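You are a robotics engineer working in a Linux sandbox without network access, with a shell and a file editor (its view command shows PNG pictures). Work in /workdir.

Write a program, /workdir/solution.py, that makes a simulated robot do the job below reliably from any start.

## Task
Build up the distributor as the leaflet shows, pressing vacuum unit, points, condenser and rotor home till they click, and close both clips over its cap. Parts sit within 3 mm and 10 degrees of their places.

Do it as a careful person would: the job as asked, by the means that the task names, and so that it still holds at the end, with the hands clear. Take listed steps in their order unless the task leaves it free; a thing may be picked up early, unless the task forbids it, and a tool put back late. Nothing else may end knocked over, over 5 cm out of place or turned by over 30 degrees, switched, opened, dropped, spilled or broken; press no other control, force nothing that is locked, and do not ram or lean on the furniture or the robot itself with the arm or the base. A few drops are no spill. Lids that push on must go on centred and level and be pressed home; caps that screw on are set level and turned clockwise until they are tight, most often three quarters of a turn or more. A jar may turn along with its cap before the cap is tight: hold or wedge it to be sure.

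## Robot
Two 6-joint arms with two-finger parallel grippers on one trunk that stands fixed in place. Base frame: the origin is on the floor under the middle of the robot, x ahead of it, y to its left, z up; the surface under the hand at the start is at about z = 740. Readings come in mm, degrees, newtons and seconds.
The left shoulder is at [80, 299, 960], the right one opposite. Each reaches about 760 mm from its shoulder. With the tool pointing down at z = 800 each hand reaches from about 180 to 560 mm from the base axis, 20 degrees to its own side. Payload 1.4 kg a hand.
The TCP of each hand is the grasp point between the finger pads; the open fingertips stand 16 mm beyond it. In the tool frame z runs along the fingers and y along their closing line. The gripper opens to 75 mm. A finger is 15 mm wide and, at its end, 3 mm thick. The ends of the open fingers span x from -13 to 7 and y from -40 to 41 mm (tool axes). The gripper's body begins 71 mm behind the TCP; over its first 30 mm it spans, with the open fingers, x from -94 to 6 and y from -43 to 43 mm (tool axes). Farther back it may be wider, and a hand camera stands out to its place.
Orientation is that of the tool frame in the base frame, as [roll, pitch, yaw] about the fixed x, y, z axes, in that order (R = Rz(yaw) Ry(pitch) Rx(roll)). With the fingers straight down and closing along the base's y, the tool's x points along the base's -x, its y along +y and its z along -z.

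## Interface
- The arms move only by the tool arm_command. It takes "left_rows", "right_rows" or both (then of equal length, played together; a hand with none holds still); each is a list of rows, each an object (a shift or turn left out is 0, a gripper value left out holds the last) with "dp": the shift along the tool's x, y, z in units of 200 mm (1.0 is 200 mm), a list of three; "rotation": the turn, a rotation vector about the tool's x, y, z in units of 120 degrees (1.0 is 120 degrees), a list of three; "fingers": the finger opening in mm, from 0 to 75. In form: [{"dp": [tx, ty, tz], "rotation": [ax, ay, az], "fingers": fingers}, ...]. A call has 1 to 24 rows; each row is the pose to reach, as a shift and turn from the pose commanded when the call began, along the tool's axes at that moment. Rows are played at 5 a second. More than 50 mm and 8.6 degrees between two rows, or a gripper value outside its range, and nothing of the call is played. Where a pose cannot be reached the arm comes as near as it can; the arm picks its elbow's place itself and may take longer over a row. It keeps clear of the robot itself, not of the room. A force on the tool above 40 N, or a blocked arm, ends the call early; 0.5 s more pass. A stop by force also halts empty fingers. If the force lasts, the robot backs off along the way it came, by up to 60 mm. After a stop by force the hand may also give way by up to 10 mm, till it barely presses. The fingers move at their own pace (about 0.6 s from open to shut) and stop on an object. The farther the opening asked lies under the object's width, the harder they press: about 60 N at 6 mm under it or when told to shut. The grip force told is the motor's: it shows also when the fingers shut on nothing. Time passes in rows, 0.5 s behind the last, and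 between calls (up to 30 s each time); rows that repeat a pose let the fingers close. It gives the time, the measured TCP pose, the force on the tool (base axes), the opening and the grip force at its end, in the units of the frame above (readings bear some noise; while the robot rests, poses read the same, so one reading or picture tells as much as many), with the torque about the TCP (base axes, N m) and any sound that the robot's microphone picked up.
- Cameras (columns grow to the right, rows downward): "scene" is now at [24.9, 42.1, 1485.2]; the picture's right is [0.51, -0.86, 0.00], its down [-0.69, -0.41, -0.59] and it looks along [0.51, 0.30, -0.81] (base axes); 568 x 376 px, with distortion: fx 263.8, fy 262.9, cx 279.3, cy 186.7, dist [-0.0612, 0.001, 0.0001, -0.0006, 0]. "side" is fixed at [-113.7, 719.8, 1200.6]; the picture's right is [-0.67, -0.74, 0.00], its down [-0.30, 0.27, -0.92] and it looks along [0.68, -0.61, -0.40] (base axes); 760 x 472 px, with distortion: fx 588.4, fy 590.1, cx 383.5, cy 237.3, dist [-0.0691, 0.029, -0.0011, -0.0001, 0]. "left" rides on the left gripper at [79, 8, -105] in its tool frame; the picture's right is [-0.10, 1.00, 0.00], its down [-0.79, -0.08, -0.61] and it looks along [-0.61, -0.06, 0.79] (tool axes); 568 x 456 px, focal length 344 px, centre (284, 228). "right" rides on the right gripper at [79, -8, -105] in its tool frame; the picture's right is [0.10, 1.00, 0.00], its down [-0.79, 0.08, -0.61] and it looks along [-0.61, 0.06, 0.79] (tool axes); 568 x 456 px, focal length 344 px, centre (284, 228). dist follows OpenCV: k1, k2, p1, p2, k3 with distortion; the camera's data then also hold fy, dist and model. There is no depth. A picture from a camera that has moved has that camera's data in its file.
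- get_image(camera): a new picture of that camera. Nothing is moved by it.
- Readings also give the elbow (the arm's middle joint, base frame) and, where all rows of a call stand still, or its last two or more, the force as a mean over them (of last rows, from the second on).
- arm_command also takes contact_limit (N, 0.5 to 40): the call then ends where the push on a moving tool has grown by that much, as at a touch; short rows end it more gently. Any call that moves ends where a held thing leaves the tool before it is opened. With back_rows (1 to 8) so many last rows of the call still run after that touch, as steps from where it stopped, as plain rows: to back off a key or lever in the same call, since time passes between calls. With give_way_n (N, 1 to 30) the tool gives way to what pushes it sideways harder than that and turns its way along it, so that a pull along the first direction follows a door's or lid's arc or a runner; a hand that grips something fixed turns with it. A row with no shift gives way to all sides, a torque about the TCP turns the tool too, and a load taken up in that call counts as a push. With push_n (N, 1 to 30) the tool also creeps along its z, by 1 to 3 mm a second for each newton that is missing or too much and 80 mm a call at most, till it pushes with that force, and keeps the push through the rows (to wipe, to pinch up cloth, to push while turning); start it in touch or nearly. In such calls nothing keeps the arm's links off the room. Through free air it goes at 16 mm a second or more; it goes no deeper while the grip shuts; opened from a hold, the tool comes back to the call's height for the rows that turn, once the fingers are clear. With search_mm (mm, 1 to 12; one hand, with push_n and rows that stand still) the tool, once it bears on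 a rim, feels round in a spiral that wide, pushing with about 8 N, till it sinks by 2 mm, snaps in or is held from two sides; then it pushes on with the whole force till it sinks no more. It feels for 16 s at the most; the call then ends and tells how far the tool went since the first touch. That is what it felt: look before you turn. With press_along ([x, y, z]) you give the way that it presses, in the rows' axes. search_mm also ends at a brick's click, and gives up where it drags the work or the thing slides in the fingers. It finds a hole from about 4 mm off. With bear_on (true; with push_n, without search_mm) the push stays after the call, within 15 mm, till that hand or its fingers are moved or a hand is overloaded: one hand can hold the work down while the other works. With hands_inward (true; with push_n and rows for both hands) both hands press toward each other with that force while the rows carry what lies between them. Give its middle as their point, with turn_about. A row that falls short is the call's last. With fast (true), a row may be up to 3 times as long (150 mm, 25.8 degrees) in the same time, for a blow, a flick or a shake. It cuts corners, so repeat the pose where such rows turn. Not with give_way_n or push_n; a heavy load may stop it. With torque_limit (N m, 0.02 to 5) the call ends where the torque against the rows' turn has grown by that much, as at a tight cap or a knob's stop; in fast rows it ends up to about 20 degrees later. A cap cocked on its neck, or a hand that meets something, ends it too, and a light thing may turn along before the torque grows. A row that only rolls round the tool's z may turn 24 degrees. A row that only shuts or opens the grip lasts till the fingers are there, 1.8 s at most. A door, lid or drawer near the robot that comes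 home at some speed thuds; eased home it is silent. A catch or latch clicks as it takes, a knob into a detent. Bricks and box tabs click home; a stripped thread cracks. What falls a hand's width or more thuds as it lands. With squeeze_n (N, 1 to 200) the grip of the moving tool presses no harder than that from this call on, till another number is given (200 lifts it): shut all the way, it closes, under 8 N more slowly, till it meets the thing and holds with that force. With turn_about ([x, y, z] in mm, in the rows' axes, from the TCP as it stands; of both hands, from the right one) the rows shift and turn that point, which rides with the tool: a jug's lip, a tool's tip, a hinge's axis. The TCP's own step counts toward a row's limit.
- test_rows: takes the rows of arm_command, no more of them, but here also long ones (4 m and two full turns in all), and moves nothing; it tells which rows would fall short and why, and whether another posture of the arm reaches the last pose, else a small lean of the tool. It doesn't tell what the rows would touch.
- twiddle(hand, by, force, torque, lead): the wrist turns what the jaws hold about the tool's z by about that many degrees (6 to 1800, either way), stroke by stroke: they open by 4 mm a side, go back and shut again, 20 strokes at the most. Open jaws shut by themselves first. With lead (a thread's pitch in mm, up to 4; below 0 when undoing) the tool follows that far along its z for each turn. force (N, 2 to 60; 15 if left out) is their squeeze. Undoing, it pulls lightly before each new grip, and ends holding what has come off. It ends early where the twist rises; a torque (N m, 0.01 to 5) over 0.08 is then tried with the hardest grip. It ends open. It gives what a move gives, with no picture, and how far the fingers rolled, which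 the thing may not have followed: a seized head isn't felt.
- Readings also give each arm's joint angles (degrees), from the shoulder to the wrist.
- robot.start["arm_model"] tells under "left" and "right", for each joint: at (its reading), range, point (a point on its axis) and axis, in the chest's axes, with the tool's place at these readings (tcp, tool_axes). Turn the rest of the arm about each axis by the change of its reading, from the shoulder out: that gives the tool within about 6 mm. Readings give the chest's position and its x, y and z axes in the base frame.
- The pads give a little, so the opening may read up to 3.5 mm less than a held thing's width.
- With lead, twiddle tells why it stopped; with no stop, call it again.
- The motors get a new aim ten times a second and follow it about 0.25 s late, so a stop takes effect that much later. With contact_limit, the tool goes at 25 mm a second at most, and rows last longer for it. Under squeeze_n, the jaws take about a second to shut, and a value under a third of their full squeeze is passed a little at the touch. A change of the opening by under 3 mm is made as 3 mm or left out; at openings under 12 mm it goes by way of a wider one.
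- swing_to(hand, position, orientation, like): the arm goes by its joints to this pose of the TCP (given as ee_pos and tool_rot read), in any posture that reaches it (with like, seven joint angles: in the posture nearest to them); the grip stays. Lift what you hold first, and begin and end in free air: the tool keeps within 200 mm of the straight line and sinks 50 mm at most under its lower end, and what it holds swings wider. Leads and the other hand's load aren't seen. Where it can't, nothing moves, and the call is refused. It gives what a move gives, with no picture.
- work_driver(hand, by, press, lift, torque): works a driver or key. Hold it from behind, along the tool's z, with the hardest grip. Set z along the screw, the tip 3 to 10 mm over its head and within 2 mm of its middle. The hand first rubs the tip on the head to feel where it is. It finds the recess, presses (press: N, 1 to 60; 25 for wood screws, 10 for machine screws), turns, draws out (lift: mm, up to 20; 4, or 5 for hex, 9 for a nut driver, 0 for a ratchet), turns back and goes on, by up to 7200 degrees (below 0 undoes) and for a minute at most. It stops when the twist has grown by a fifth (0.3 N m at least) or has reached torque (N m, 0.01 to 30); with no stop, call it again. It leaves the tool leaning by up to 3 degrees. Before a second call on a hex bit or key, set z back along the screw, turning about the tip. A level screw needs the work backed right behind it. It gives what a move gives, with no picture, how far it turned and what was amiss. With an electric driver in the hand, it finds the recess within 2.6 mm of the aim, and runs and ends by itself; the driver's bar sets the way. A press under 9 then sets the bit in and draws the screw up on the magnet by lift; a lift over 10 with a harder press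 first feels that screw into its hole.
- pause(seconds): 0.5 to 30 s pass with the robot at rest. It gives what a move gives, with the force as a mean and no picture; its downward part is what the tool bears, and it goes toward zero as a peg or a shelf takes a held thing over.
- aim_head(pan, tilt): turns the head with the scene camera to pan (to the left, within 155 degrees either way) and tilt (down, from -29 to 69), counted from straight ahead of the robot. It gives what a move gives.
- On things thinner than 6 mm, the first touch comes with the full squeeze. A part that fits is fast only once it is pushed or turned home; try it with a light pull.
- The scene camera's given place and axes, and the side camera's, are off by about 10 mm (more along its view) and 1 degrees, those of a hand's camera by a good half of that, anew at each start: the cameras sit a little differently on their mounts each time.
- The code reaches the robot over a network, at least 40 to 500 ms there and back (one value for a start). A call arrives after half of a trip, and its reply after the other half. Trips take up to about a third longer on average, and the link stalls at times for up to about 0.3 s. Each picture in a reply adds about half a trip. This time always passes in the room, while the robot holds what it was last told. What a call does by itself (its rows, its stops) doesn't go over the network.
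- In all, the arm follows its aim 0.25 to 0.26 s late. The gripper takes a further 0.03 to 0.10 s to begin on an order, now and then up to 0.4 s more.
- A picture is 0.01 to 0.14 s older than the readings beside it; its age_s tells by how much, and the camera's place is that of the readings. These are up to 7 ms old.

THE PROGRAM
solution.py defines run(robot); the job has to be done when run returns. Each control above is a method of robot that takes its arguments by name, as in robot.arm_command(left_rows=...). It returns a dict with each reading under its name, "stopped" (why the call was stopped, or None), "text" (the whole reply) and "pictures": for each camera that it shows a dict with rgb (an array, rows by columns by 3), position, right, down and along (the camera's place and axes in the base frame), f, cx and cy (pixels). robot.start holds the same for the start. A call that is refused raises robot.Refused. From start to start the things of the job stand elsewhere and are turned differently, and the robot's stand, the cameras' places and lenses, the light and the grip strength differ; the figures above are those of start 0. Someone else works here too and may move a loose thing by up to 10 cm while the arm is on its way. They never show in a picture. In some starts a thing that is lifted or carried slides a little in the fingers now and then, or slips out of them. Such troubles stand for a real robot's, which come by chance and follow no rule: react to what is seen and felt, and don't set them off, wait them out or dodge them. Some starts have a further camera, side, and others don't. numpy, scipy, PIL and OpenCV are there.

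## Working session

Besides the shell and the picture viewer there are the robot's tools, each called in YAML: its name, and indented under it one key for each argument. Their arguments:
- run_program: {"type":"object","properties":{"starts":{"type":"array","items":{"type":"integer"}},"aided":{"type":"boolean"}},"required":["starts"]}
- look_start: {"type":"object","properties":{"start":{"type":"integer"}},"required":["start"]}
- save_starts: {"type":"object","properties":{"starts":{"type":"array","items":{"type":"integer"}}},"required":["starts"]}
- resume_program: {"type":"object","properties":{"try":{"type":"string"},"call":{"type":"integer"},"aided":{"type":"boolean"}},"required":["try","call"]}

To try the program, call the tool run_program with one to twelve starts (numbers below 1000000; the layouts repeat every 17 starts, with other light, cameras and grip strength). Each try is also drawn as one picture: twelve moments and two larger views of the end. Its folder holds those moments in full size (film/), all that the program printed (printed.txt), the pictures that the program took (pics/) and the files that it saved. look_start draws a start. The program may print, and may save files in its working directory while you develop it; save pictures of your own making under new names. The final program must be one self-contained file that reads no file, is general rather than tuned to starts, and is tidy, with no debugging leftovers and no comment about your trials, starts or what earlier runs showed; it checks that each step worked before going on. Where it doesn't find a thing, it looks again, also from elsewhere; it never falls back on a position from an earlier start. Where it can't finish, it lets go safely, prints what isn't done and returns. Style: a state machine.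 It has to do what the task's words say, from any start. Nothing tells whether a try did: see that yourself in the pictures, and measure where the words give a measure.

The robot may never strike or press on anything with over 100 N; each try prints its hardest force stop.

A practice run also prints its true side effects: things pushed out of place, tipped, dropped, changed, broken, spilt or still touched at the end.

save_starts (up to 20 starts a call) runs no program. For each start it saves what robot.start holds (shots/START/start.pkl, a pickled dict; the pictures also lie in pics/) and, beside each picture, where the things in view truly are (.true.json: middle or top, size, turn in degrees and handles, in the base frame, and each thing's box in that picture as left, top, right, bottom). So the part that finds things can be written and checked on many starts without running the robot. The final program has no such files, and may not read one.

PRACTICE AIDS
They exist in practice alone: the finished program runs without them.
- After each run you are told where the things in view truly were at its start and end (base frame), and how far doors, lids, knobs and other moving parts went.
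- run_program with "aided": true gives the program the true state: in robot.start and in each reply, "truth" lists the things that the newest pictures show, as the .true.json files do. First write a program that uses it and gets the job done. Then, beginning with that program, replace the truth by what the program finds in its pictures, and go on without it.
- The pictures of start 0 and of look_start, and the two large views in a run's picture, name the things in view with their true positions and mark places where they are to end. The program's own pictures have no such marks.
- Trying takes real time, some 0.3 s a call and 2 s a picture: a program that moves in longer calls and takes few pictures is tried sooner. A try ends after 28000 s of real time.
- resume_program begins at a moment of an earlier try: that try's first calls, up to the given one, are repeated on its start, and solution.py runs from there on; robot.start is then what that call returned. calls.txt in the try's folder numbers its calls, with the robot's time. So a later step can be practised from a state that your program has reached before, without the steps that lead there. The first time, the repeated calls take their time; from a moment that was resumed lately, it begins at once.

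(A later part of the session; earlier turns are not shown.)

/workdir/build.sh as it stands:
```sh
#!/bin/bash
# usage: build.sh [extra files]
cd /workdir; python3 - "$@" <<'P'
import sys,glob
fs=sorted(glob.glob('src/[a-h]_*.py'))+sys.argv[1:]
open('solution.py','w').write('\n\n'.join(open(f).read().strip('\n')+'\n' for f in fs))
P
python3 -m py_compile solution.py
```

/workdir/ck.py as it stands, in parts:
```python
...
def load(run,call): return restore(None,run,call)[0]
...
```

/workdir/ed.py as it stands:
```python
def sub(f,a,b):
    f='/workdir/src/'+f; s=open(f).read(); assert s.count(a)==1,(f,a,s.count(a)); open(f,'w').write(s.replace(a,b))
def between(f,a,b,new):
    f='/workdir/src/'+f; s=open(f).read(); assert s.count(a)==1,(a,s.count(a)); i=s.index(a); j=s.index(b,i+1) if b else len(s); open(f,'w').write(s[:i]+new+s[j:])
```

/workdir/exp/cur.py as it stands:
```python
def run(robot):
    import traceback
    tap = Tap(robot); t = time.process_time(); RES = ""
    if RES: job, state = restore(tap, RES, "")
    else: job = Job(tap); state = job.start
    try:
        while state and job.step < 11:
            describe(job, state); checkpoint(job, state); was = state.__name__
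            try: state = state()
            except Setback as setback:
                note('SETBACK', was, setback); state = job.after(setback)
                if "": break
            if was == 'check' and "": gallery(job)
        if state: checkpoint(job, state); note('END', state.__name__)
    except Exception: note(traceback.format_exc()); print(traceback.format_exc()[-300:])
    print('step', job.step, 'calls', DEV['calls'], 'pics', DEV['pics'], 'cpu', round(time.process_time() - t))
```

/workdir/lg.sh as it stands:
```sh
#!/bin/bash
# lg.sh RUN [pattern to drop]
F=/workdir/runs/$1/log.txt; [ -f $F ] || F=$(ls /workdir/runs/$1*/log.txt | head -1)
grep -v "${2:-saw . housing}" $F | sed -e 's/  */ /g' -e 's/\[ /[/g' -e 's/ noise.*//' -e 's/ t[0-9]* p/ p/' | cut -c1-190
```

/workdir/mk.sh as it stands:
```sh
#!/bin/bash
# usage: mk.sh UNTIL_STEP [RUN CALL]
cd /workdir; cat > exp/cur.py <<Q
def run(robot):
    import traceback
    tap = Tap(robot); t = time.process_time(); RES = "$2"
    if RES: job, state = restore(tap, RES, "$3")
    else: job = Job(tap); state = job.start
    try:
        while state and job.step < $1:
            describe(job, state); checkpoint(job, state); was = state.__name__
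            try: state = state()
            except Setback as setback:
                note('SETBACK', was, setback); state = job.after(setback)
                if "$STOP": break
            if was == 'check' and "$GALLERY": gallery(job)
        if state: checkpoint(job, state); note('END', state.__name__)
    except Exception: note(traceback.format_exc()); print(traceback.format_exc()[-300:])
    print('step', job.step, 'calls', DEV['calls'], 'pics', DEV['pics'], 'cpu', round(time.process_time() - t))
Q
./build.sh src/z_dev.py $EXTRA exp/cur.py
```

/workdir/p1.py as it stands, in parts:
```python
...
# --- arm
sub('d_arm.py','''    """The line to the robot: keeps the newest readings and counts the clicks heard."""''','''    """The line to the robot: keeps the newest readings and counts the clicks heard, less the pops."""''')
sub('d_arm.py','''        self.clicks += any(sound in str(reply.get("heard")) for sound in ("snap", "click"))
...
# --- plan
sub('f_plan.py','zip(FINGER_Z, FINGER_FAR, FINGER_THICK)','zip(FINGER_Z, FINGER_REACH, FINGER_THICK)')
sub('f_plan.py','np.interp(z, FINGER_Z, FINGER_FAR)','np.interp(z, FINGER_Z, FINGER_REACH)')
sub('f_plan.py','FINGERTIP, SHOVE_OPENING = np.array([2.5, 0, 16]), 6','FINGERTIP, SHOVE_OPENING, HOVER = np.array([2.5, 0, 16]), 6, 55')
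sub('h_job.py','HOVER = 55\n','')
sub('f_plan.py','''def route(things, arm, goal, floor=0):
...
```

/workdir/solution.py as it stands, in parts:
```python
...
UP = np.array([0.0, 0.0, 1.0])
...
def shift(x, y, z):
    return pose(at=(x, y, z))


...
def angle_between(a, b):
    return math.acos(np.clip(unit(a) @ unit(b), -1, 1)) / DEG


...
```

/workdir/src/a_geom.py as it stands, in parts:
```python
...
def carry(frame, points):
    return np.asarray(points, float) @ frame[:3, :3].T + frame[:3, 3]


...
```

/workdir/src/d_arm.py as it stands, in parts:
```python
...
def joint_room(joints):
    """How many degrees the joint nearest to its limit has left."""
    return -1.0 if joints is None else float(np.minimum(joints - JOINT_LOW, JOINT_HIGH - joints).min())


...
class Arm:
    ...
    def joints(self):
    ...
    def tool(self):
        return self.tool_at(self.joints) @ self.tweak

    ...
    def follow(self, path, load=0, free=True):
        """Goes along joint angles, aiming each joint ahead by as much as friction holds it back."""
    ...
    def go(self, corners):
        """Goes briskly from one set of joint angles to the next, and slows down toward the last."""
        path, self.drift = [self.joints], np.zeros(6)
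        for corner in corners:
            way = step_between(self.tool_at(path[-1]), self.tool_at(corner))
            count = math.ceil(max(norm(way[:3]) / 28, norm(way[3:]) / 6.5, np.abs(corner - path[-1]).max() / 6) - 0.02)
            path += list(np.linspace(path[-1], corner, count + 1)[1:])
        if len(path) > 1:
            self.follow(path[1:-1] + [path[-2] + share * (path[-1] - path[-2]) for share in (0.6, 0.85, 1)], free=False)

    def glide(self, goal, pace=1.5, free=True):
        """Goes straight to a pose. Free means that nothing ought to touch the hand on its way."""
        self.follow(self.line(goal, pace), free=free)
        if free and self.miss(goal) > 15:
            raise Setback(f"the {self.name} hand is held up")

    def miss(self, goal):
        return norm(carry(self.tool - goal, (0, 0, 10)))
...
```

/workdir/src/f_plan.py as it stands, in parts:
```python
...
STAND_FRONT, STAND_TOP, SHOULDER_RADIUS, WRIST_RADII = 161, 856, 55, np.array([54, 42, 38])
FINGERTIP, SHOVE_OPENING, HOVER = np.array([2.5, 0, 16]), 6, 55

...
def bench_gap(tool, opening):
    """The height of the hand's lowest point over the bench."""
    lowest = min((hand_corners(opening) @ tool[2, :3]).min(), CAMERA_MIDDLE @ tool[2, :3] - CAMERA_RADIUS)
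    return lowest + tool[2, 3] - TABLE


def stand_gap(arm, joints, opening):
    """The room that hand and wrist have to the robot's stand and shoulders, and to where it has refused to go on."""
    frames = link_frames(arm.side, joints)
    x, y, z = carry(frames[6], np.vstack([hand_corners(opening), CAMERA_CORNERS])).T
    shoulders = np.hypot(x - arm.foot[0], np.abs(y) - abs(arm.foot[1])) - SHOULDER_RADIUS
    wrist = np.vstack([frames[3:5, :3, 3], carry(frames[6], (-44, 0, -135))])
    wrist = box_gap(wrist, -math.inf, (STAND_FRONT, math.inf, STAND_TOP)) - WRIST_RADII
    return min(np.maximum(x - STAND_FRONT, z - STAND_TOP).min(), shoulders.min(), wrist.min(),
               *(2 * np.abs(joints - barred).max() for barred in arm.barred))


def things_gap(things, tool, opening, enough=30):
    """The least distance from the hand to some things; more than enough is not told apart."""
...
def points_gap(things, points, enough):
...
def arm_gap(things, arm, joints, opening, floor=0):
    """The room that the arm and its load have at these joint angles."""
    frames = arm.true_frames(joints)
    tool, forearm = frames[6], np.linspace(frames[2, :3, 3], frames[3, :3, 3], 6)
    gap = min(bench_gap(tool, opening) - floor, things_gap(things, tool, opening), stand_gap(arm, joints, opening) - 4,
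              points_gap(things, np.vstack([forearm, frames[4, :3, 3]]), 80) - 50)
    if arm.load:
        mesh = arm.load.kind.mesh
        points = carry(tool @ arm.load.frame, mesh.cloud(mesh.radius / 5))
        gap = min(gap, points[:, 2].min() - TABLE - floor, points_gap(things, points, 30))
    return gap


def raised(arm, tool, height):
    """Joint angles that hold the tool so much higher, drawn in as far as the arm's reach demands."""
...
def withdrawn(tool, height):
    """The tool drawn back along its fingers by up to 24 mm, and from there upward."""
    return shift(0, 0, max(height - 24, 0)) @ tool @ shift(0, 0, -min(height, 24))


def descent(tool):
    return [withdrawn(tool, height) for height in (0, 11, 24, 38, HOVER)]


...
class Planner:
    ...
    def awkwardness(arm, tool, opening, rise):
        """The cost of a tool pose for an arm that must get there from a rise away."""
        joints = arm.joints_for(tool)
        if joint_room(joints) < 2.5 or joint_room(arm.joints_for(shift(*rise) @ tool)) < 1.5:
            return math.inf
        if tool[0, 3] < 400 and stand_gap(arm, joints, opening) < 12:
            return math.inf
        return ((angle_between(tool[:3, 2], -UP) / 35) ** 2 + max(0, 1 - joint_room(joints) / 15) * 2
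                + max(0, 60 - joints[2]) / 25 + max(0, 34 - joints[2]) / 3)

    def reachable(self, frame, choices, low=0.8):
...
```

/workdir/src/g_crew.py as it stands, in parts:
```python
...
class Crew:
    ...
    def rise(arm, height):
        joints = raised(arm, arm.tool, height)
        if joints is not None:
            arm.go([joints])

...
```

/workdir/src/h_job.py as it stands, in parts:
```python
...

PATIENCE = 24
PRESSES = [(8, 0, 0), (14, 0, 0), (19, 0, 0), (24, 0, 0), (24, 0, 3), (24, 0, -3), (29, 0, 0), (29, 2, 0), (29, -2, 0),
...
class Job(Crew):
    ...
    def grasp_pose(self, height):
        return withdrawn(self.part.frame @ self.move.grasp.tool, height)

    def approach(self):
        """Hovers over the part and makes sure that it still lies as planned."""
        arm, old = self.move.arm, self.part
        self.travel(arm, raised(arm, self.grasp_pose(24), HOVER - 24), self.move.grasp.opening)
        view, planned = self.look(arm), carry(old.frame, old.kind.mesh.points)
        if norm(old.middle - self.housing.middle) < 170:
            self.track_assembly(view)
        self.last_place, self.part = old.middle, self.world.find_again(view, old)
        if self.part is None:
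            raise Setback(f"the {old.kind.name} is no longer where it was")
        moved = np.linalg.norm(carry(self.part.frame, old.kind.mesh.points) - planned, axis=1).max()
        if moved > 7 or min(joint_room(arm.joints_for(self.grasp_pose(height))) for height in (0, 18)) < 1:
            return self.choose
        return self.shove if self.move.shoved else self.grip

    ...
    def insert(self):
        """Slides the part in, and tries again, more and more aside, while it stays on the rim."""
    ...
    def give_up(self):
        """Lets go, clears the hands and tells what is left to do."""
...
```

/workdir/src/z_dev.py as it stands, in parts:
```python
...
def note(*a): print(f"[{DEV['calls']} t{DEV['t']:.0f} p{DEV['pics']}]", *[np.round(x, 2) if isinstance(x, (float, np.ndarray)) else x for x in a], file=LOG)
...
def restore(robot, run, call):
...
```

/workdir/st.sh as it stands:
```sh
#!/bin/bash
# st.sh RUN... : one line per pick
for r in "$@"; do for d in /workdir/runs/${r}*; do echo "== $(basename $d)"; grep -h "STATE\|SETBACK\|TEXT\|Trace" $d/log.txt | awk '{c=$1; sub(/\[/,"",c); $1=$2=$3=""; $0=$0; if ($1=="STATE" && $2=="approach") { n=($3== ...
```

```bash
cd /workdir && cat > /tmp/e.py <<'P'
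import sys; sys.path.insert(0,'/workdir')
from ed import *
sub('f_plan.py','''        if tool[0, 3] < 400 and stand_gap(arm, joints, opening) < 12:
            return math.inf
        return ((angle_between(tool[:3, 2], -UP) / 35) ** 2 + max(0, 1 - joint_room(joints) / 15) * 2
                + max(0, 60 - joints[2]) / 25 + max(0, 34 - joints[2]) / 3)
''','''        gap = stand_gap(arm, joints, opening) - DRAW_BACK * max(tool[0, 2], 0) if tool[0, 3] < 430 else math.inf
        if gap < 14:
            return math.inf
        return ((angle_between(tool[:3, 2], -UP) / 35) ** 2 + max(0, 1 - joint_room(joints) / 15) * 2
                + max(0, 60 - joints[2]) / 25 + max(0, 34 - joints[2]) / 3 + max(0, 40 - gap) / 6)
''')
sub('f_plan.py','''FINGERTIP, SHOVE_OPENING, HOVER = np.array([2.5, 0, 16]), 6, 55''','''FINGERTIP, SHOVE_OPENING, DRAW_BACK, HOVER = np.array([2.5, 0, 16]), 6, 24, 55''')
sub('f_plan.py','''    """The tool drawn back along its fingers by up to 24 mm, and from there upward."""
    return shift(0, 0, max(height - 24, 0)) @ tool @ shift(0, 0, -min(height, 24))
''','''    """The tool drawn back along its fingers, and from there upward."""
    return shift(0, 0, max(height - DRAW_BACK, 0)) @ tool @ shift(0, 0, -min(height, DRAW_BACK))
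''')
sub('f_plan.py','for height in (0, 11, 24, 38, HOVER)]','for height in (0, 11, DRAW_BACK, 38, HOVER)]')
sub('h_job.py','raised(arm, self.grasp_pose(24), HOVER - 24)','raised(arm, self.grasp_pose(DRAW_BACK), HOVER - DRAW_BACK)')
sub('f_plan.py','''    gap = min(bench_gap(tool, opening) - floor, things_gap(things, tool, opening), stand_gap(arm, joints, opening) - 4,
              points_gap(things, np.vstack([forearm, frames[4, :3, 3]]), 80) - 50)''','''    gap = min(bench_gap(tool, opening) - floor, things_gap(things, tool, opening), stand_gap(arm, joints, opening) - 12,
              points_gap(things, np.vstack([forearm, frames[4, :3, 3]]), 80) - 50)''')
sub('f_plan.py','''    """The room that hand and wrist have to the robot's stand and shoulders, and to where it has refused to go on."""''','''    """The room that hand and wrist have to the robot's stand and shoulders, and to where the arm was held up."""''')
sub('f_plan.py','''*(2 * np.abs(joints - barred).max() for barred in arm.barred))''','''*(8 + 2 * np.abs(joints - barred).max() for barred in arm.barred))''')
sub('d_arm.py','''        if len(path) > 1:
            self.follow(path[1:-1] + [path[-2] + share * (path[-1] - path[-2]) for share in (0.6, 0.85, 1)], free=False)
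''','''        if len(path) > 1:
            path[-1:] = [path[-2] + share * (path[-1] - path[-2]) for share in (0.6, 0.85, 1)]
            try:
                self.follow(path[1:], free=False)
            except Setback as setback:
                if "force" in str(setback) or "blocked" in str(setback):
                    ahead = path[np.abs(np.array(path) - self.joints).max(axis=1).argmin():]
                    self.barred.append(ahead[:3][-1])
                raise
''')
P
python3 /tmp/e.py && ./build.sh && awk 'length>120 {print FILENAME": "FNR": "length}' solution.py; grep -h "TEXT" runs/05[0-5]*/log.txt | sed 's/.*TEXT//; s/[0-9]\+/N/g' | cut -c1-150 | sort | uniq -c | sort -rn | head; (python3 sim.py 0 1 2 3 4 5 6 7 8 > /tmp/s1.txt 2>&1 & python3 sim.py 9 10 11 12 13 14 15 16 > /tmp/s2.txt 2>&1 & wait); cat /tmp/s1.txt /tmp/s2.txt
```

```text
    121  None snap [] []
     59  None click [] []
     19  stopped in row N (left hand): the arm was blocked (hand on something outside); the commanded pose is now the measured one None [] []
     13  stopped in row N (left hand): the arm was blocked; the commanded pose is now the measured one snap [] []
      9  stopped in row N (left hand): the arm was blocked; the commanded pose is now the measured one None [] []
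      5  stopped in row N (left hand): the held thing left the tool; the commanded pose is now the measured one None [] []
      3  None thud [] []
      2  stopped in row N (right hand): the held thing left the tool; the commanded pose is now the measured one None [] []
      2  stopped in row N (left hand): the force on the tool passed its limit at N N (the readings are from after the stop); the commanded pose is now the mea
      2  None None [] ["right hand out of reach, approached as far as the arm can: row N (row N: the arm would meet the robot's body; short by N.N mm and N.N 
0 51s shaf:L-6/-5> vacu:L20/24(2) plat:L10/10(0) poin:L27/-39> poin:L-0/0(0) cond:L0/0(0) shaf:L18/-50(6) shaf:L10/10(1) weig:L20/20(3) weig:L24/24*r3> weig:L20/20(3) roto:L0/0(3) cap:L-10/-10(3)
1 64s vacu:L-3/0> vacu:L24/24(2) plat:L40/40> plat:L0/0(0) poin:L45/-26*> poin:L0/0(0) cond:L9/9(1) shaf:L45/-20(5) shaf:L10/10(1) weig:L20/20(3) weig:R-21/-21*> weig:L-0/0(1) roto:L20/20(1) cap:R-0/-0> cap:L-10/-10(1)
2 17s weig:L0/0> vacu:R19/18(6) plat:L30/30(2) poin:L45/-21> poin:R9/9(0) cond:L27/27(3) shaf:R-5/-5> shaf:R45/-20(4) shaf:R10/10(0) weig:R10/10(1) weig:R20/20(2) roto:R0/0(0) cap:R0/-0(0)
3 169s vacu:R23/24(2) plat:R-10/-10(1) poin:R45/45*> poin:R27/-39> poin:R-0/-0(0) cond:R45/45*> cond:R0/-0(0) cap:R-0/-0> shaf:R25/-40(9) shaf:R-0/-0(0) weig:R10/10> weig:R0/-0(1) weig:R41/41*r5> weig:R0/-0(1) roto:R-20/-20(3) cap:R0/-0(0)
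4 13s vacu:L25/24(2) plat:R20/20(4) poin:L27/-39> poin:L9/9(1) cond:L-0/-0> cond:R9/9(1) shaf:R44/-20(6) shaf:L10/10(2) weig:R20/20(2) weig:R20/20(2) roto:R-10/-10(1) cap:R30/30> cap:R-10/-10(1)
5 15s roto:L28/-28*> vacu:L19/18(3) plat:L10/10(1) poin:L18/18> poin:L27/-39> poin:L0/0(0) cond:L0/0(0) shaf:L45/-20(5) shaf:L10/10(1) weig:L20/20(3) weig:R-0/-0> weig:L10/10(1) roto:L-10/-10(0) cap:R30/30> cap:L-10/-10(2)
6 11s vacu:L31/30(3) plat:L-0/-0(0) poin:L45/-21r2> poin:L0/-0(0) cond:L0/-0(0) shaf:R-11/-11> shaf:L45/-20(5) shaf:L10/10(1) weig:L10/10(2) weig:L10/10(2) roto:L20/20(2) cap:L-10/-10(2)
7 17s vacu:L24/24(2) plat:L0/0(1) poin:L9/9> poin:L27/-39> poin:L0/0(0) cond:L18/18> cond:L0/0(0) shaf:L25/-40r6(7) shaf:L10/10(1) weig:L10/10(1) weig:R10/10> weig:L20/20(2) roto:L31/31*> roto:L0/0(0) cap:R40/40> cap:L-10/-10(1)
8 15s vacu:L-6/-6> vacu:L18/18(3) plat:L-0/0(0) poin:L27/-39> poin:L0/0(0) cond:L0/0(0) shaf:L17/-50(7) shaf:L-0/-0(0) weig:L-10/-10(5) weig:L10/10> weig:L0/-0(1) roto:R20/20(1) cap:R-10/-10(1)
9 19s vacu:L15/18(6) plat:L-28/28*r2> plat:L-0/-0(0) poin:L45/45> poin:L0/0> poin:L27/-39> poin:L0/-0(0) cond:L9/9(1) shaf:L-10/-10(1) shaf:L10/10(1) weig:L20/20(6) weig:L10/10(1) roto:R40/40(5) cap:L20/20(4)
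10 29s vacu:L18/18(5) plat:L0/-0(1) poin:L27/-39> poin:L9/9(1) cond:L18/18(2) shaf:R-6/-5> shaf:L45/-20(4) shaf:L10/10(2) weig:L20/20r4(6) weig:L-30/-30*> weig:L20/20(3) roto:L-0/0r5(4) cap:R20/20> cap:L-10/-10(1)
11 14s vacu:L24/24(2) plat:L-0/0(0) poin:L27/-39> poin:L0/-0(0) cond:L0/0(0) shaf:L25/-5> shaf:L15/-50(5) shaf:L0/0(0) weig:L10/10(1) weig:L20/20(2) roto:L-0/-0(0) cap:R-10/-10> cap:L-0/0(1)
12 14s shaf:L17/16*> vacu:L-3/0> vacu:L24/24(2) plat:L10/10(1) poin:L36/36> poin:L-18/48> poin:R-0/0(0) cond:L18/18(2) shaf:R35/-30(5) shaf:R-0/-0(0) weig:R10/10(2) weig:R0/-0(5) roto:R-0/0(1) cap:R-0/-0(0)
13 17s cap:L-0/-0> vacu:R19/18(5) plat:L10/10(0) poin:R27/27r5> poin:L27/-39> poin:L0/0(0) cond:L9/9(1) shaf:R17/-50(6) shaf:L10/10(0) weig:L20/20(5) weig:R10/10> weig:L-0/0(1) roto:R30/30(2) cap:L0/0(0)
14 14s vacu:R25/24(2) plat:R40/40> plat:R-0/-0(0) poin:R-18/48> poin:R-0/-0(0) cond:R-0/-0(0) shaf:R-21/-20> shaf:R18/-50(6) shaf:R-0/-0(0) weig:R10/10(2) weig:R-27/-27> weig:R10/10(2) roto:R-20/-20> roto:R-0/-0(0) cap:R-0/0(0)
15 21s shaf:L27/25> vacu:L22/24(2) plat:L10/10(0) poin:L-0/-0> poin:L9/9> poin:L27/-39> poin:L-0/-0(0) cond:L9/9(1) shaf:L45/-20(5) shaf:L10/10(1) weig:L0/0(1) weig:R-0/-0> weig:L20/20(2) roto:R10/10> roto:L0/0(0) cap:R-0/-0> cap:L0/0(0)
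16 16s vacu:L25/24(2) plat:L30/30> plat:L-0/0(0) poin:L27/-39> poin:L-0/-0(0) cond:L0/-0(0) shaf:L16/15> shaf:L5/5> shaf:L45/-20(5) shaf:L10/10(1) weig:L10/10(1) weig:L10/10(3) roto:L-0/-0(0) cap:R-10/-10> cap:L0/0(0)
```

```bash
cd /workdir && ./mk.sh 11 && echo ok
```

```text
ok
```

run_program:
  starts: [204,210]
  aided: true

```text
start 204: the program ran to its end; ended at 1141 s after 505 calls; force stops 0; side effects: none; picture: runs/059_start204/film.png
truly, at the start (base frame, mm): breaker plate middle [429.0, 418.0, 749.0], turned 0.0 degrees; distributor shaft middle [379.0, 137.0, 762.0], turned 63.0 degrees; advance weight middle [577.0, 300.0, 744.0], turned -10.0 degrees; advance weight middle [571.0, 90.0, 744.0], turned -10.0 degrees; distributor cap middle [418.0, -71.0, 790.0], turned -145.0 degrees; vacuum unit middle [373.0, 313.0, 763.0], turned -110.0 degrees; breaker points middle [519.0, 464.0, 747.0], turned 4.0 degrees; condenser middle [306.0, 320.0, 748.0], turned 35.0 degrees; rotor middle [441.0, 41.0, 749.0], turned 94.0 degrees; left spring clip middle [513.0, 256.0, 812.0], turned to 75.0 degrees (shut 0.0, open 75.0); right spring clip middle [513.0, 94.0, 812.0], turned to 75.0 degrees (shut 0.0, open 75.0)
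truly, at the end (base frame, mm): breaker plate middle [509.0, 175.0, 823.0], turned -90.0 degrees; distributor shaft middle [513.0, 175.0, 821.0], turned 95.0 degrees; advance weight middle [500.0, 188.0, 850.0], turned 92.0 degrees; distributor cap middle [512.0, 175.0, 868.0], turned 90.0 degrees; vacuum unit middle [451.0, 175.0, 794.0], turned -90.0 degrees; breaker points middle [513.0, 201.0, 826.0], turned -91.0 degrees; condenser middle [513.0, 149.0, 826.0], turned 89.0 degrees; brass thrust washer middle [398.0, -435.0, 744.0], turned -90.0 degrees; zinc anode middle [398.0, -510.0, 747.0], turned -90.0 degrees; left spring clip middle [513.0, 231.0, 832.0], turned to -0.0 degrees (shut 0.0, open 75.0); new propeller middle [523.0, -500.0, 757.0], turned -90.0 degrees
truly, parts that move: left spring clip turns from 0 (shut) to 75 (open) degrees: 75 at the start, -0 to 75 on the way, -0 at the end; right spring clip turns from 0 (shut) to 75 (open) degrees: 75 at the start, -0 to 75 on the way, 0 at the end; green gift box inner wall turns from 90 (shut) to 0 (open) degrees: -0 at the start, -0 to -0 on the way, -0 at the end
Setback: the weight is no longer where it was
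Setback: the fingers did not close on the weight as they should
The distributor is built up and both clips are closed.
step 10 calls 505 pics 103 cpu 141

start 210: the program ran to its end; ended at 1202 s after 498 calls; force stops 0; side effects: none; picture: runs/059_start210/film.png
truly, at the start (base frame, mm): breaker plate middle [350.0, 252.0, 749.0], turned 50.0 degrees; distributor shaft middle [393.0, 88.0, 762.0], turned -140.0 degrees; advance weight middle [401.0, -22.0, 744.0], turned 149.0 degrees; advance weight middle [384.0, 57.0, 744.0], turned -107.0 degrees; distributor cap middle [525.0, 42.0, 790.0], turned -122.0 degrees; vacuum unit middle [495.0, 347.0, 763.0], turned -116.0 degrees; breaker points middle [436.0, 281.0, 747.0], turned 13.0 degrees; condenser middle [408.0, 345.0, 748.0], turned -136.0 degrees; rotor middle [597.0, 280.0, 749.0], turned -49.0 degrees; left spring clip middle [513.0, 307.0, 812.0], turned to 75.0 degrees (shut 0.0, open 75.0); right spring clip middle [513.0, 144.0, 812.0], turned to 75.0 degrees (shut 0.0, open 75.0); brass thrust washer middle [398.0, -385.0, 744.0], turned -90.0 degrees
truly, at the end (base frame, mm): breaker plate middle [509.0, 225.0, 823.0], turned -90.0 degrees; distributor shaft middle [513.0, 225.0, 821.0], turned -89.0 degrees; advance weight middle [525.0, 212.0, 850.0], turned -89.0 degrees; advance weight middle [502.0, 239.0, 851.0], turned 89.0 degrees; distributor cap middle [513.0, 225.0, 868.0], turned -90.0 degrees; vacuum unit middle [451.0, 225.0, 794.0], turned -90.0 degrees; breaker points middle [513.0, 251.0, 826.0], turned -91.0 degrees; condenser middle [513.0, 199.0, 826.0], turned -90.0 degrees; rotor middle [513.0, 216.0, 867.0], turned -90.0 degrees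; zinc anode middle [398.0, -460.0, 747.0], turned -90.0 degrees; brass thrust washer middle [398.0, -385.0, 744.0], turned -90.0 degrees; left spring clip middle [513.0, 282.0, 832.0], turned to 0.0 degrees (shut 0.0, open 75.0); new propeller middle [523.0, -450.0, 757.0], turned -90.0 degrees; right spring clip middle [513.0, 169.0, 832.0], turned to -0.0 degrees (shut 0.0, open 75.0)
truly, parts that move: left spring clip turns from 0 (shut) to 75 (open) degrees: 75 at the start, -0 to 75 on the way, 0 at the end; right spring clip turns from 0 (shut) to 75 (open) degrees: 75 at the start, -0 to 75 on the way, -0 at the end; green gift box inner wall turns from 90 (shut) to 0 (open) degrees: -0 at the start, -0 to -0 on the way, -0 at the end
The distributor is built up and both clips are closed.
step 10 calls 498 pics 112 cpu 93
```

```bash
cd /workdir && ./st.sh 059_start204 | cut -c1-200; ./lg.sh 059_start204 | awk '{c=substr($1,2)+0} c>=318 && c<=400' | cut -c1-210 | head -70
```

```text
== 059_start204
start 
33 shaft l -6/-5:set_down 
52 vacuum l 22/24:insert press STOP * 
87 plate l 10/10:insert bed_in 
123 points l 27/-39:set_down 
144 points l 0/0:insert press * 
179 condenser l 0/0:insert press * 
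223 shaft l 18/-50:insert bed_in 
255 shaft l 10/10:insert bed_in 
288 weight l 20/20:insert bed_in 
317 weight l 24/24:<319:  the weight is no longer where it was> seek 
323 weight l 24/24:<334:  the fingers did not close on the weight as they should> 
336 weight r 42/42:
343 weight l 24/24:set_down 
367 weight l 20/20:insert bed_in 
396 rotor l 0/0:insert press * orient 
432 cap l -10/-10:insert bed_in close_clip * close_clip * review finish 
[319 p70] SETBACK approach the weight is no longer where it was
[319 p70] STATE recover 
[320 p70] STATE choose 
[320 p70] STATE seek 
[323 p71] saw l cap 0.50 0.76 0.49 at [429.07 -67.73 789.96] miss [-0.11 0.03 1.07 0.07 0.02 0.05]
[323 p71] saw l plate 0.49 0.50 0.50 at [518.58 180.2 822.83] miss [-0.07 -0.21 0.06 0.03 -0.04 -0.04]
[323 p71] saw l weight 0.68 0.84 0.99 at [580.55 95.35 744.29] miss [-0. 0. -0.33 0.01 0.04 0. ]
[323 p71] STATE choose 
[323 p71] STATE approach weight left tilt 24/24 w15.3 cost 24.9 final False firm False shoved False from [580.55 95.35 744.29] to [338.85 32.44 740.22]
[326 p72] saw l weight 0.70 0.46 0.10 at [580.87 94.6 744.3 ] miss [0. 0. 0.02 0. -0. -0. ]
[326 p72] STATE grip 
[327 p72] glide [-0.5 -0.5 0.6] lag [-0.3 0.5 0.5 -0.6 -0.4 -0.5]
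[328 p73] saw l weight 0.69 0.59 0.85 at [580.81 94.65 744.29] miss [-0.1 0.06 -0.16 0.05 0.03 0.07]
[329 p73] glide [-0.2 -0.5 1.2] lag [-0.3 1.1 -1. -0. -0.4 -0.6]
[330 p73] glide [0.4 -0.9 4.3] lag [-0.4 2. -2. 0.6 -0.4 -0.4]
[331 p73] glide [1.6 -0.2 4.8] lag [-0.3 1.2 -0.3 -0. 0. 0.4]
[332 p73] glide [1.3 -1.3 4.4] lag [0.3 1.3 0.3 -0.8 0.5 0.2]
[333 p73] glide [1.5 -0.6 4.3] lag [0.2 1.9 0.1 -0. 0. 0. ]
[334 p73] SETBACK grip the fingers did not close on the weight as they should
[334 p73] STATE recover 
[336 p73] glide [0.4 0. -2.9] lag [0.4 -0.8 -0.5 1.1 -0.3 0.6]
[336 p73] STATE choose 
[336 p73] STATE approach weight right tilt 42/42 w15.3 cost 25.0 final False firm False shoved False from [580.81 94.65 744.29] to [354.15 41.08 740.22]
[343 p74] NOT SEEN shaft 0.29 0.14 0.13
[343 p74] saw r weight 0.71 0.65 0.93 at [588.83 100.71 744.27] miss [0. 0. -0.13 0.02 -0.03 0. ]
[343 p74] STATE choose 
[343 p74] STATE approach weight left tilt 24/24 w15.3 cost 25.8 final False firm False shoved False from [588.83 100.71 744.27] to [385.99 307.41 740.34]
[349 p75] saw l weight 0.68 0.87 0.60 at [588.73 102.37 744.3 ] miss [0. 0. -0.04 0. -0.02 0. ]
[349 p75] STATE grip 
[350 p75] glide [-0.7 -0.4 0. ] lag [-0.4 1.1 -0.1 -0.1 -0.3 -0.2]
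[351 p76] saw l weight 0.67 0.46 0.79 at [588.64 102.01 744.29] miss [0.02 -0.71 -0.11 0.02 0.04 0.3 ]
[352 p76] glide [-1.6 1.2 -2.9] lag [-0.4 0.6 0. -0.4 -0.4 -0.1]
[353 p76] glide [-0.9 -0.4 -0.1] lag [-0.5 0.1 1. -1.1 -0.3 -0.1]
[354 p76] glide [0.4 -0.9 2.8] lag [-0.4 -0.8 0.8 -0.7 -0.3 0.3]
[355 p76] glide [0.7 -0.9 2.3] lag [-0.4 -0.6 0.9 -0.8 -0.2 0.2]
[356 p76] glide [0. -0.4 0.2] lag [-0.3 1.2 -0.2 0. -0.1 -0.1]
[358 p76] glide [-0.1 0.1 -3.1] lag [-0.3 -0.9 -0.5 0.6 -0.2 0. ]
[360 p77] held weight 0.56 0.71 0.65 vs prior [0. -0. -0. 0. 0. 0.] open 15.5
[360 p77] STATE convey 
[360 p77] STATE set_down weight left tilt 23/23 w15.3 cost 4.3 final False firm False shoved False from [588.64 102.01 744.29] to [386. 307.42 740.34]
[363 p78] held weight 0.45 0.68 0.69 vs prior [0. -0. -0. 0. 0. 0.] open 14.7
[364 p78] glide [-1.1 0.6 -0.1] lag [-0.3 0.8 -0.2 -0. -0.5 -0.6]
[365 p78] glide [2.6 0.1 4. ] lag [-0.4 1.4 0. -0.8 -0.6 -0.4]
[367 p78] glide [-0.5 0.6 -0.7] lag [-0.3 -0.7 -0.6 0.7 -0.5 -0.3]
[367 p78] STATE choose 
[367 p78] STATE approach weight left tilt 20/20 w15.3 cost 2.2 final True firm True shoved False from [401.32 299.11 744.3 ] to [522.75 180.5 845.76]
[370 p79] saw l weight 0.70 0.62 1.00 at [404.33 297.76 744.35] miss [-0. 0. 0.51 0.07 0.04 -0. ]
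[370 p79] STATE grip 
[371 p79] glide [-0.7 0.7 -1.3] lag [-0.3 0.4 0.3 -0.4 0.1 -0.1]
[372 p80] saw l weight 0.67 0.58 1.00 at [403.86 297.9 744.39] miss [-0.55 -0.74 0.36 0.02 0.06 0.13]
[373 p80] glide [-1. 0.5 0.2] lag [-0.2 0.6 0.2 -0.5 -0.2 0.2]
[374 p80] glide [-1.7 0.3 -0.1] lag [-0.2 0.6 -0. -1. 0.4 0.1]
[375 p80] glide [-1.6 0.2 -0.2] lag [-0.2 0.5 -0. -1.3 0.4 0.1]
[376 p80] glide [-1.7 0.1 -0.2] lag [-0.2 0.5 -0. -0.9 0.4 0.1]
[377 p80] glide [-1.7 0.1 -0.2] lag [-0.2 0.5 0. -0.9 0.3 0.1]
[379 p80] glide [-1.6 0.1 -0.5] lag [-0.2 -0.7 -0.4 0.2 0.2 0. ]
[381 p81] held weight 0.62 0.56 0.93 vs prior [0.41 -0.99 -0.06 0.2 -0.5 1.08] open 16.1
[381 p81] STATE convey 
[381 p81] STATE line_up weight left tilt 19/19 w15.3 cost 1.6 final True firm True shoved False from [403.86 297.9 744.39] to [522.74 180.5 845.76]
[383 p82] held weight 0.63 0.58 0.93 vs prior [0.33 -1.02 -0.09 0.07 -0.3 0.86] open 16.1
[383 p82] saw l plate 0.57 0.54 0.30 at [518.57 180.2 822.82] miss [-0.08 -0.15 -0.19 0.02 0.06 -0.09]
[383 p82] saw l shaft 0.55 0.79 0.71 at [522.63 180.56 820.81] miss [-0.06 0.51 0.3 -0.03 0.03 0.23]
[383 p82] SIGHT miss [-1.52 -0. 34.15] rot [-0.4 -0. 0.1] F [-3.1 1.9 -1.7] truth [([501.0, 189.0, 850.0], 91.0, 0), ([523.0, 163.0, 884.0], -89.0, 0)]
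[384 p82] glide [1.4 -1.1 3.7] lag [0.2 -0.5 0.5 -0.5 0.2 -0.2]
[385 p83] held weight 0.61 0.58 0.93 vs prior [0.44 -1.02 -0.25 -0.01 -0.28 0.91] open 16.1
[385 p83] saw l plate 0.58 0.70 0.36 at [518.58 180.2 822.81] miss [0.02 -0.11 -0.09 0.04 0.06 -0.1 ]
[385 p83] saw l shaft 0.54 0.82 0.68 at [522.61 180.62 820.84] miss [-0.09 0.48 0.22 -0.03 -0. 0.12]
[385 p83] SIGHT miss [1.4 -1.33 22.87] rot [0.5 0.1 -0.2] F [1.9 -1.3 -0.5] truth [([501.0, 189.0, 850.0], 91.0, 0), ([526.0, 162.0, 873.0], -89.0, 1)]
[385 p83] STATE insert 
[386 p83] glide [-1.4 0.7 -3.3] lag [-0.3 0.8 -0.4 0.2 -0.3 -0.1]
```

```bash
cd /workdir && python3 - <<'P'
import json,glob,numpy as np,cv2
fs=sorted(glob.glob('runs/056_start210/pics/*.png'))[4:]
print(len(fs))
ims=[]
for f in fs[28:58]:
    im=cv2.resize(cv2.imread(f),(315,253)); cv2.putText(im,f[-13:-4],(5,20),0,0.6,(0,0,255),2); ims.append(im)
cv2.imwrite('v/a.png',np.vstack([np.hstack(ims[i:i+6]) for i in range(0,30,6)]))
P
```

```text
169
```

View /workdir/v/a.png

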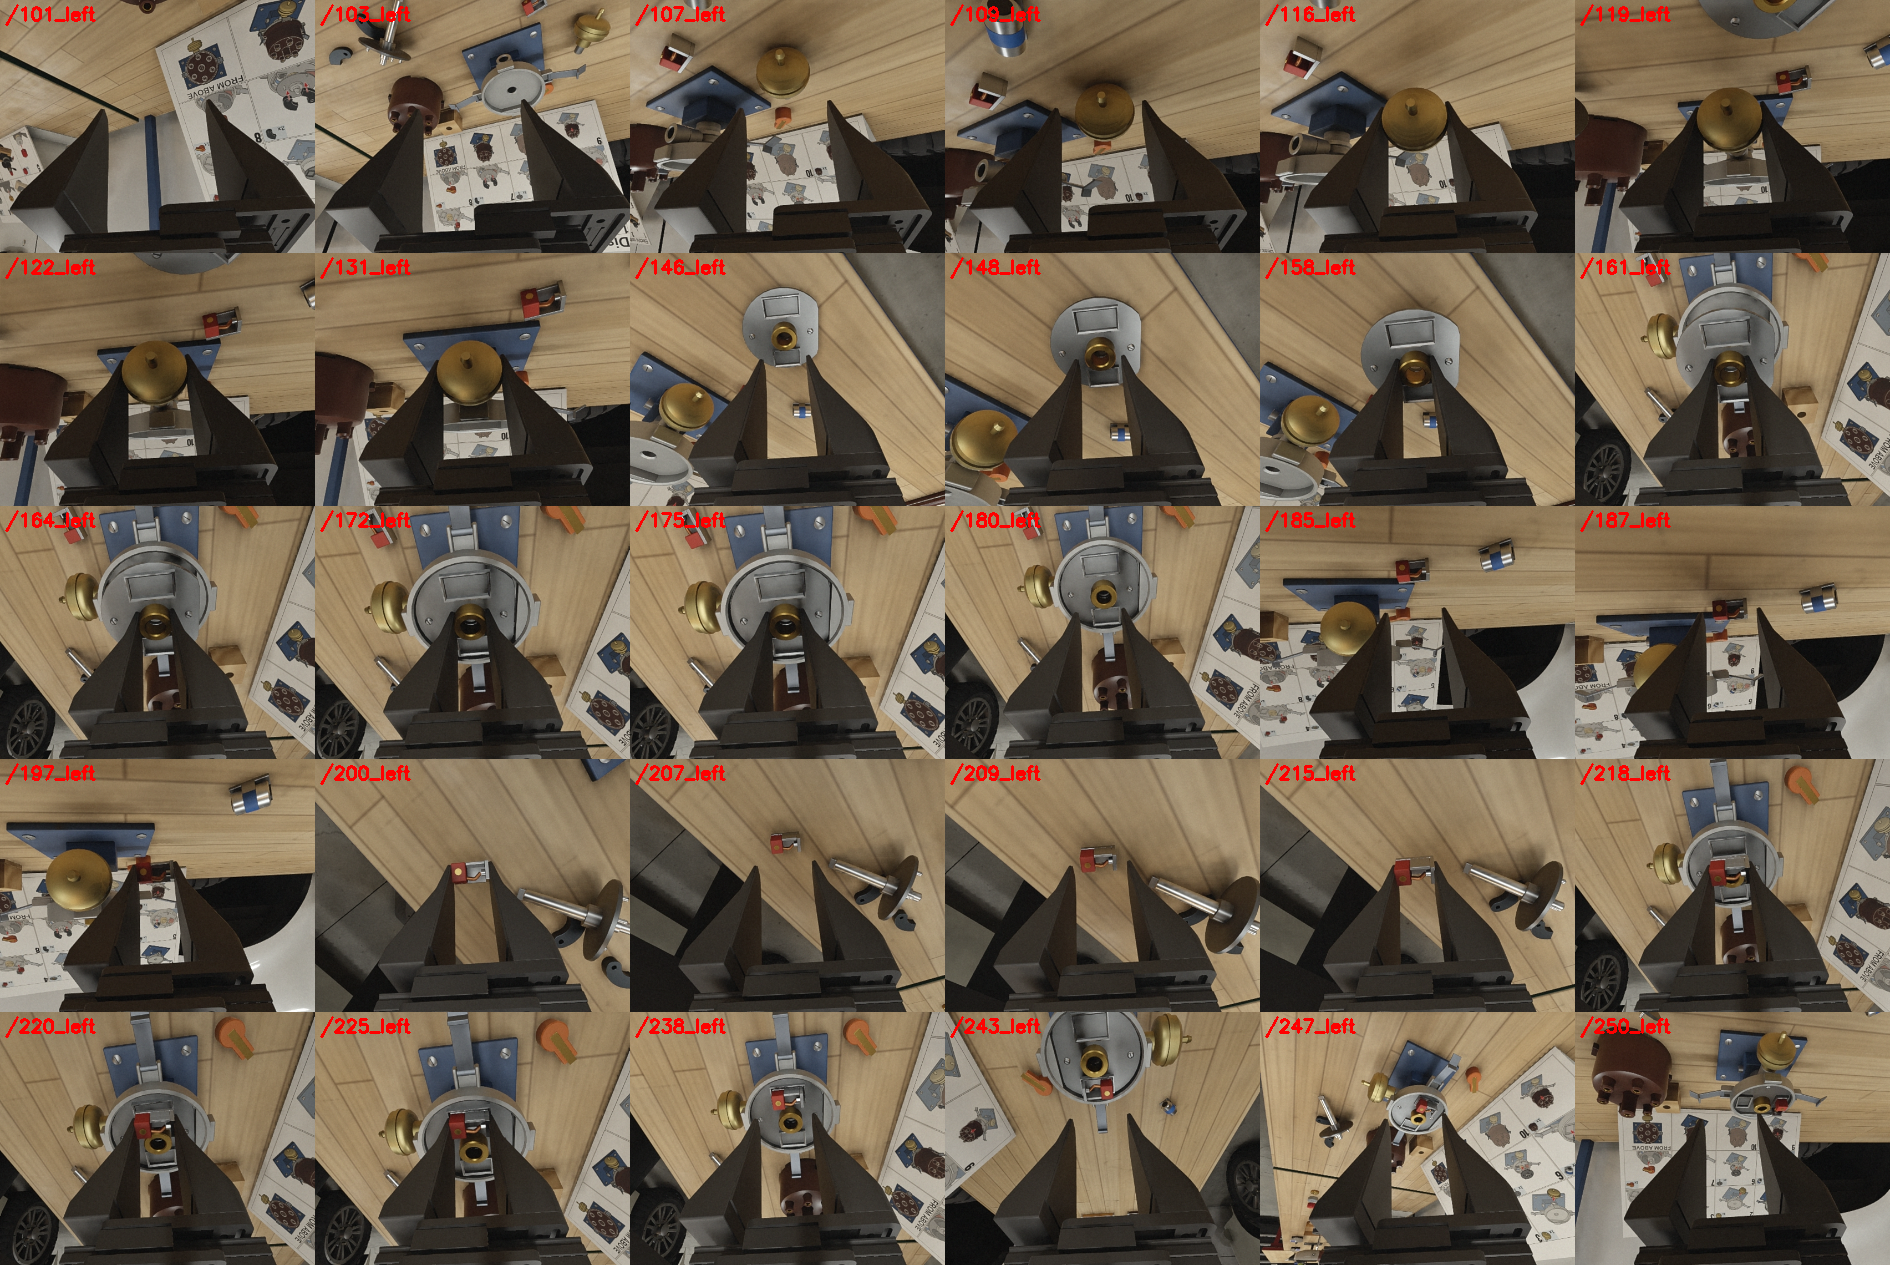

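```bash
cd /workdir && sed -i 's/^PATIENCE = 24/PATIENCE = 32/' src/h_job.py && ./lg.sh 059_start210 | grep -E "STATE (line_up|set_down)" | cut -c1-90; cat > exp/t_give.py <<'P'
def run(robot):
    tap = Tap(robot); job, state = restore(tap, "059_start210", CALL)
    a = job.working; print(state.__name__, a.load.kind.name, carry(a.tool, a.load.middle))
    job.rise(a, 80); print(carry(a.tool, a.load.middle))
    job.give_up(); LOG.flush(); print(open('log.txt').read())
P
```

```text
[93 p33] STATE line_up vacuum unit left tilt 30/30 w45.6 cost 1.8 final True firm True sho
[126 p39] STATE line_up plate left tilt -1/-1 w23.2 cost 0.0 final True firm True shoved F
[160 p48] STATE set_down points left tilt 46/-20 w28 cost 0.4 final False firm True shoved
[177 p52] STATE line_up points left tilt 0/0 w28 cost 0.3 final True firm True shoved Fals
[212 p58] STATE line_up condenser left tilt 0/0 w24 cost 0.7 final True firm True shoved F
[248 p64] STATE set_down shaft right tilt -12/-11 w11.6 cost 6.7 final False firm True sho
[272 p68] STATE line_up shaft left tilt 46/-20 w11.6 cost 2.7 final True firm True shoved 
[305 p76] STATE line_up shaft left tilt 10/10 w11.6 cost 0.8 final True firm True shoved F
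[338 p83] STATE line_up weight left tilt 10/10 w15.3 cost 0.9 final True firm True shoved 
[367 p90] STATE line_up weight left tilt 10/9 w15.3 cost 1.2 final True firm True shoved F
[401 p97] STATE line_up rotor left tilt 20/20 w24 cost 0.3 final True firm True shoved Fal
[438 p104] STATE line_up cap left tilt -10/-10 w17.2 cost 0.7 final True firm True shoved 
```

```bash
cd /workdir && sed -i 's/CALL/"438"/' exp/t_give.py && ./build.sh src/z_dev.py exp/t_give.py && echo built
```

```text
built
```

resume_program:
  try: "059_start210"
  call: 438

```text
start 210: the program ran to its end; ended at 1050 s after 5 calls; force stops 0; side effects: none; picture: runs/060_start210/film.png
truly, at the start (base frame, mm): breaker plate middle [350.0, 252.0, 749.0], turned 50.0 degrees; distributor shaft middle [393.0, 88.0, 762.0], turned -140.0 degrees; advance weight middle [401.0, -22.0, 744.0], turned 149.0 degrees; advance weight middle [384.0, 57.0, 744.0], turned -107.0 degrees; distributor cap middle [525.0, 42.0, 790.0], turned -122.0 degrees; vacuum unit middle [495.0, 347.0, 763.0], turned -116.0 degrees; breaker points middle [436.0, 281.0, 747.0], turned 13.0 degrees; condenser middle [408.0, 345.0, 748.0], turned -136.0 degrees; rotor middle [597.0, 280.0, 749.0], turned -49.0 degrees; left spring clip middle [513.0, 307.0, 812.0], turned to 75.0 degrees (shut 0.0, open 75.0); right spring clip middle [513.0, 144.0, 812.0], turned to 75.0 degrees (shut 0.0, open 75.0); brass thrust washer middle [398.0, -385.0, 744.0], turned -90.0 degrees
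truly, at the end (base frame, mm): breaker plate middle [509.0, 225.0, 823.0], turned -90.0 degrees; distributor shaft middle [513.0, 225.0, 821.0], turned -89.0 degrees; advance weight middle [525.0, 212.0, 850.0], turned -89.0 degrees; advance weight middle [502.0, 239.0, 851.0], turned 89.0 degrees; distributor cap middle [491.0, 55.0, 790.0], turned -117.0 degrees; vacuum unit middle [451.0, 225.0, 794.0], turned -90.0 degrees; breaker points middle [513.0, 251.0, 826.0], turned -91.0 degrees; condenser middle [513.0, 199.0, 826.0], turned -90.0 degrees; rotor middle [513.0, 216.0, 867.0], turned -90.0 degrees; zinc anode middle [398.0, -460.0, 747.0], turned -90.0 degrees; brass thrust washer middle [398.0, -385.0, 744.0], turned -90.0 degrees; left spring clip middle [513.0, 307.0, 812.0], turned to 75.0 degrees (shut 0.0, open 75.0); new propeller middle [523.0, -450.0, 757.0], turned -90.0 degrees; right spring clip middle [513.0, 144.0, 812.0], turned to 75.0 degrees (shut 0.0, open 75.0)
truly, parts that move: left spring clip turns from 0 (shut) to 75 (open) degrees: 75 at the start, 75 to 75 on the way, 75 at the end; right spring clip turns from 0 (shut) to 75 (open) degrees: 75 at the start, 75 to 75 on the way, 75 at the end
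line_up cap [528.27  48.2  828.84]
[494.    65.94 906.8 ]
Not done: cap, clip, clip
```

```bash
cd /workdir && ./build.sh && cp solution.py sol_061.py && awk 'length>120 {print FILENAME": "FNR": "length}' solution.py; tail -12 solution.py; grep -c "note(\|pickle\|Tap" solution.py
```

```text
        arm.load = None
        arm.set_fingers(self.move.grasp.opening)


def run(robot):
    job = Job(robot)
    state = job.start
    while state:
        try:
            state = state()
        except (Setback, np.linalg.LinAlgError) as setback:
            state = job.after(setback)
0
```

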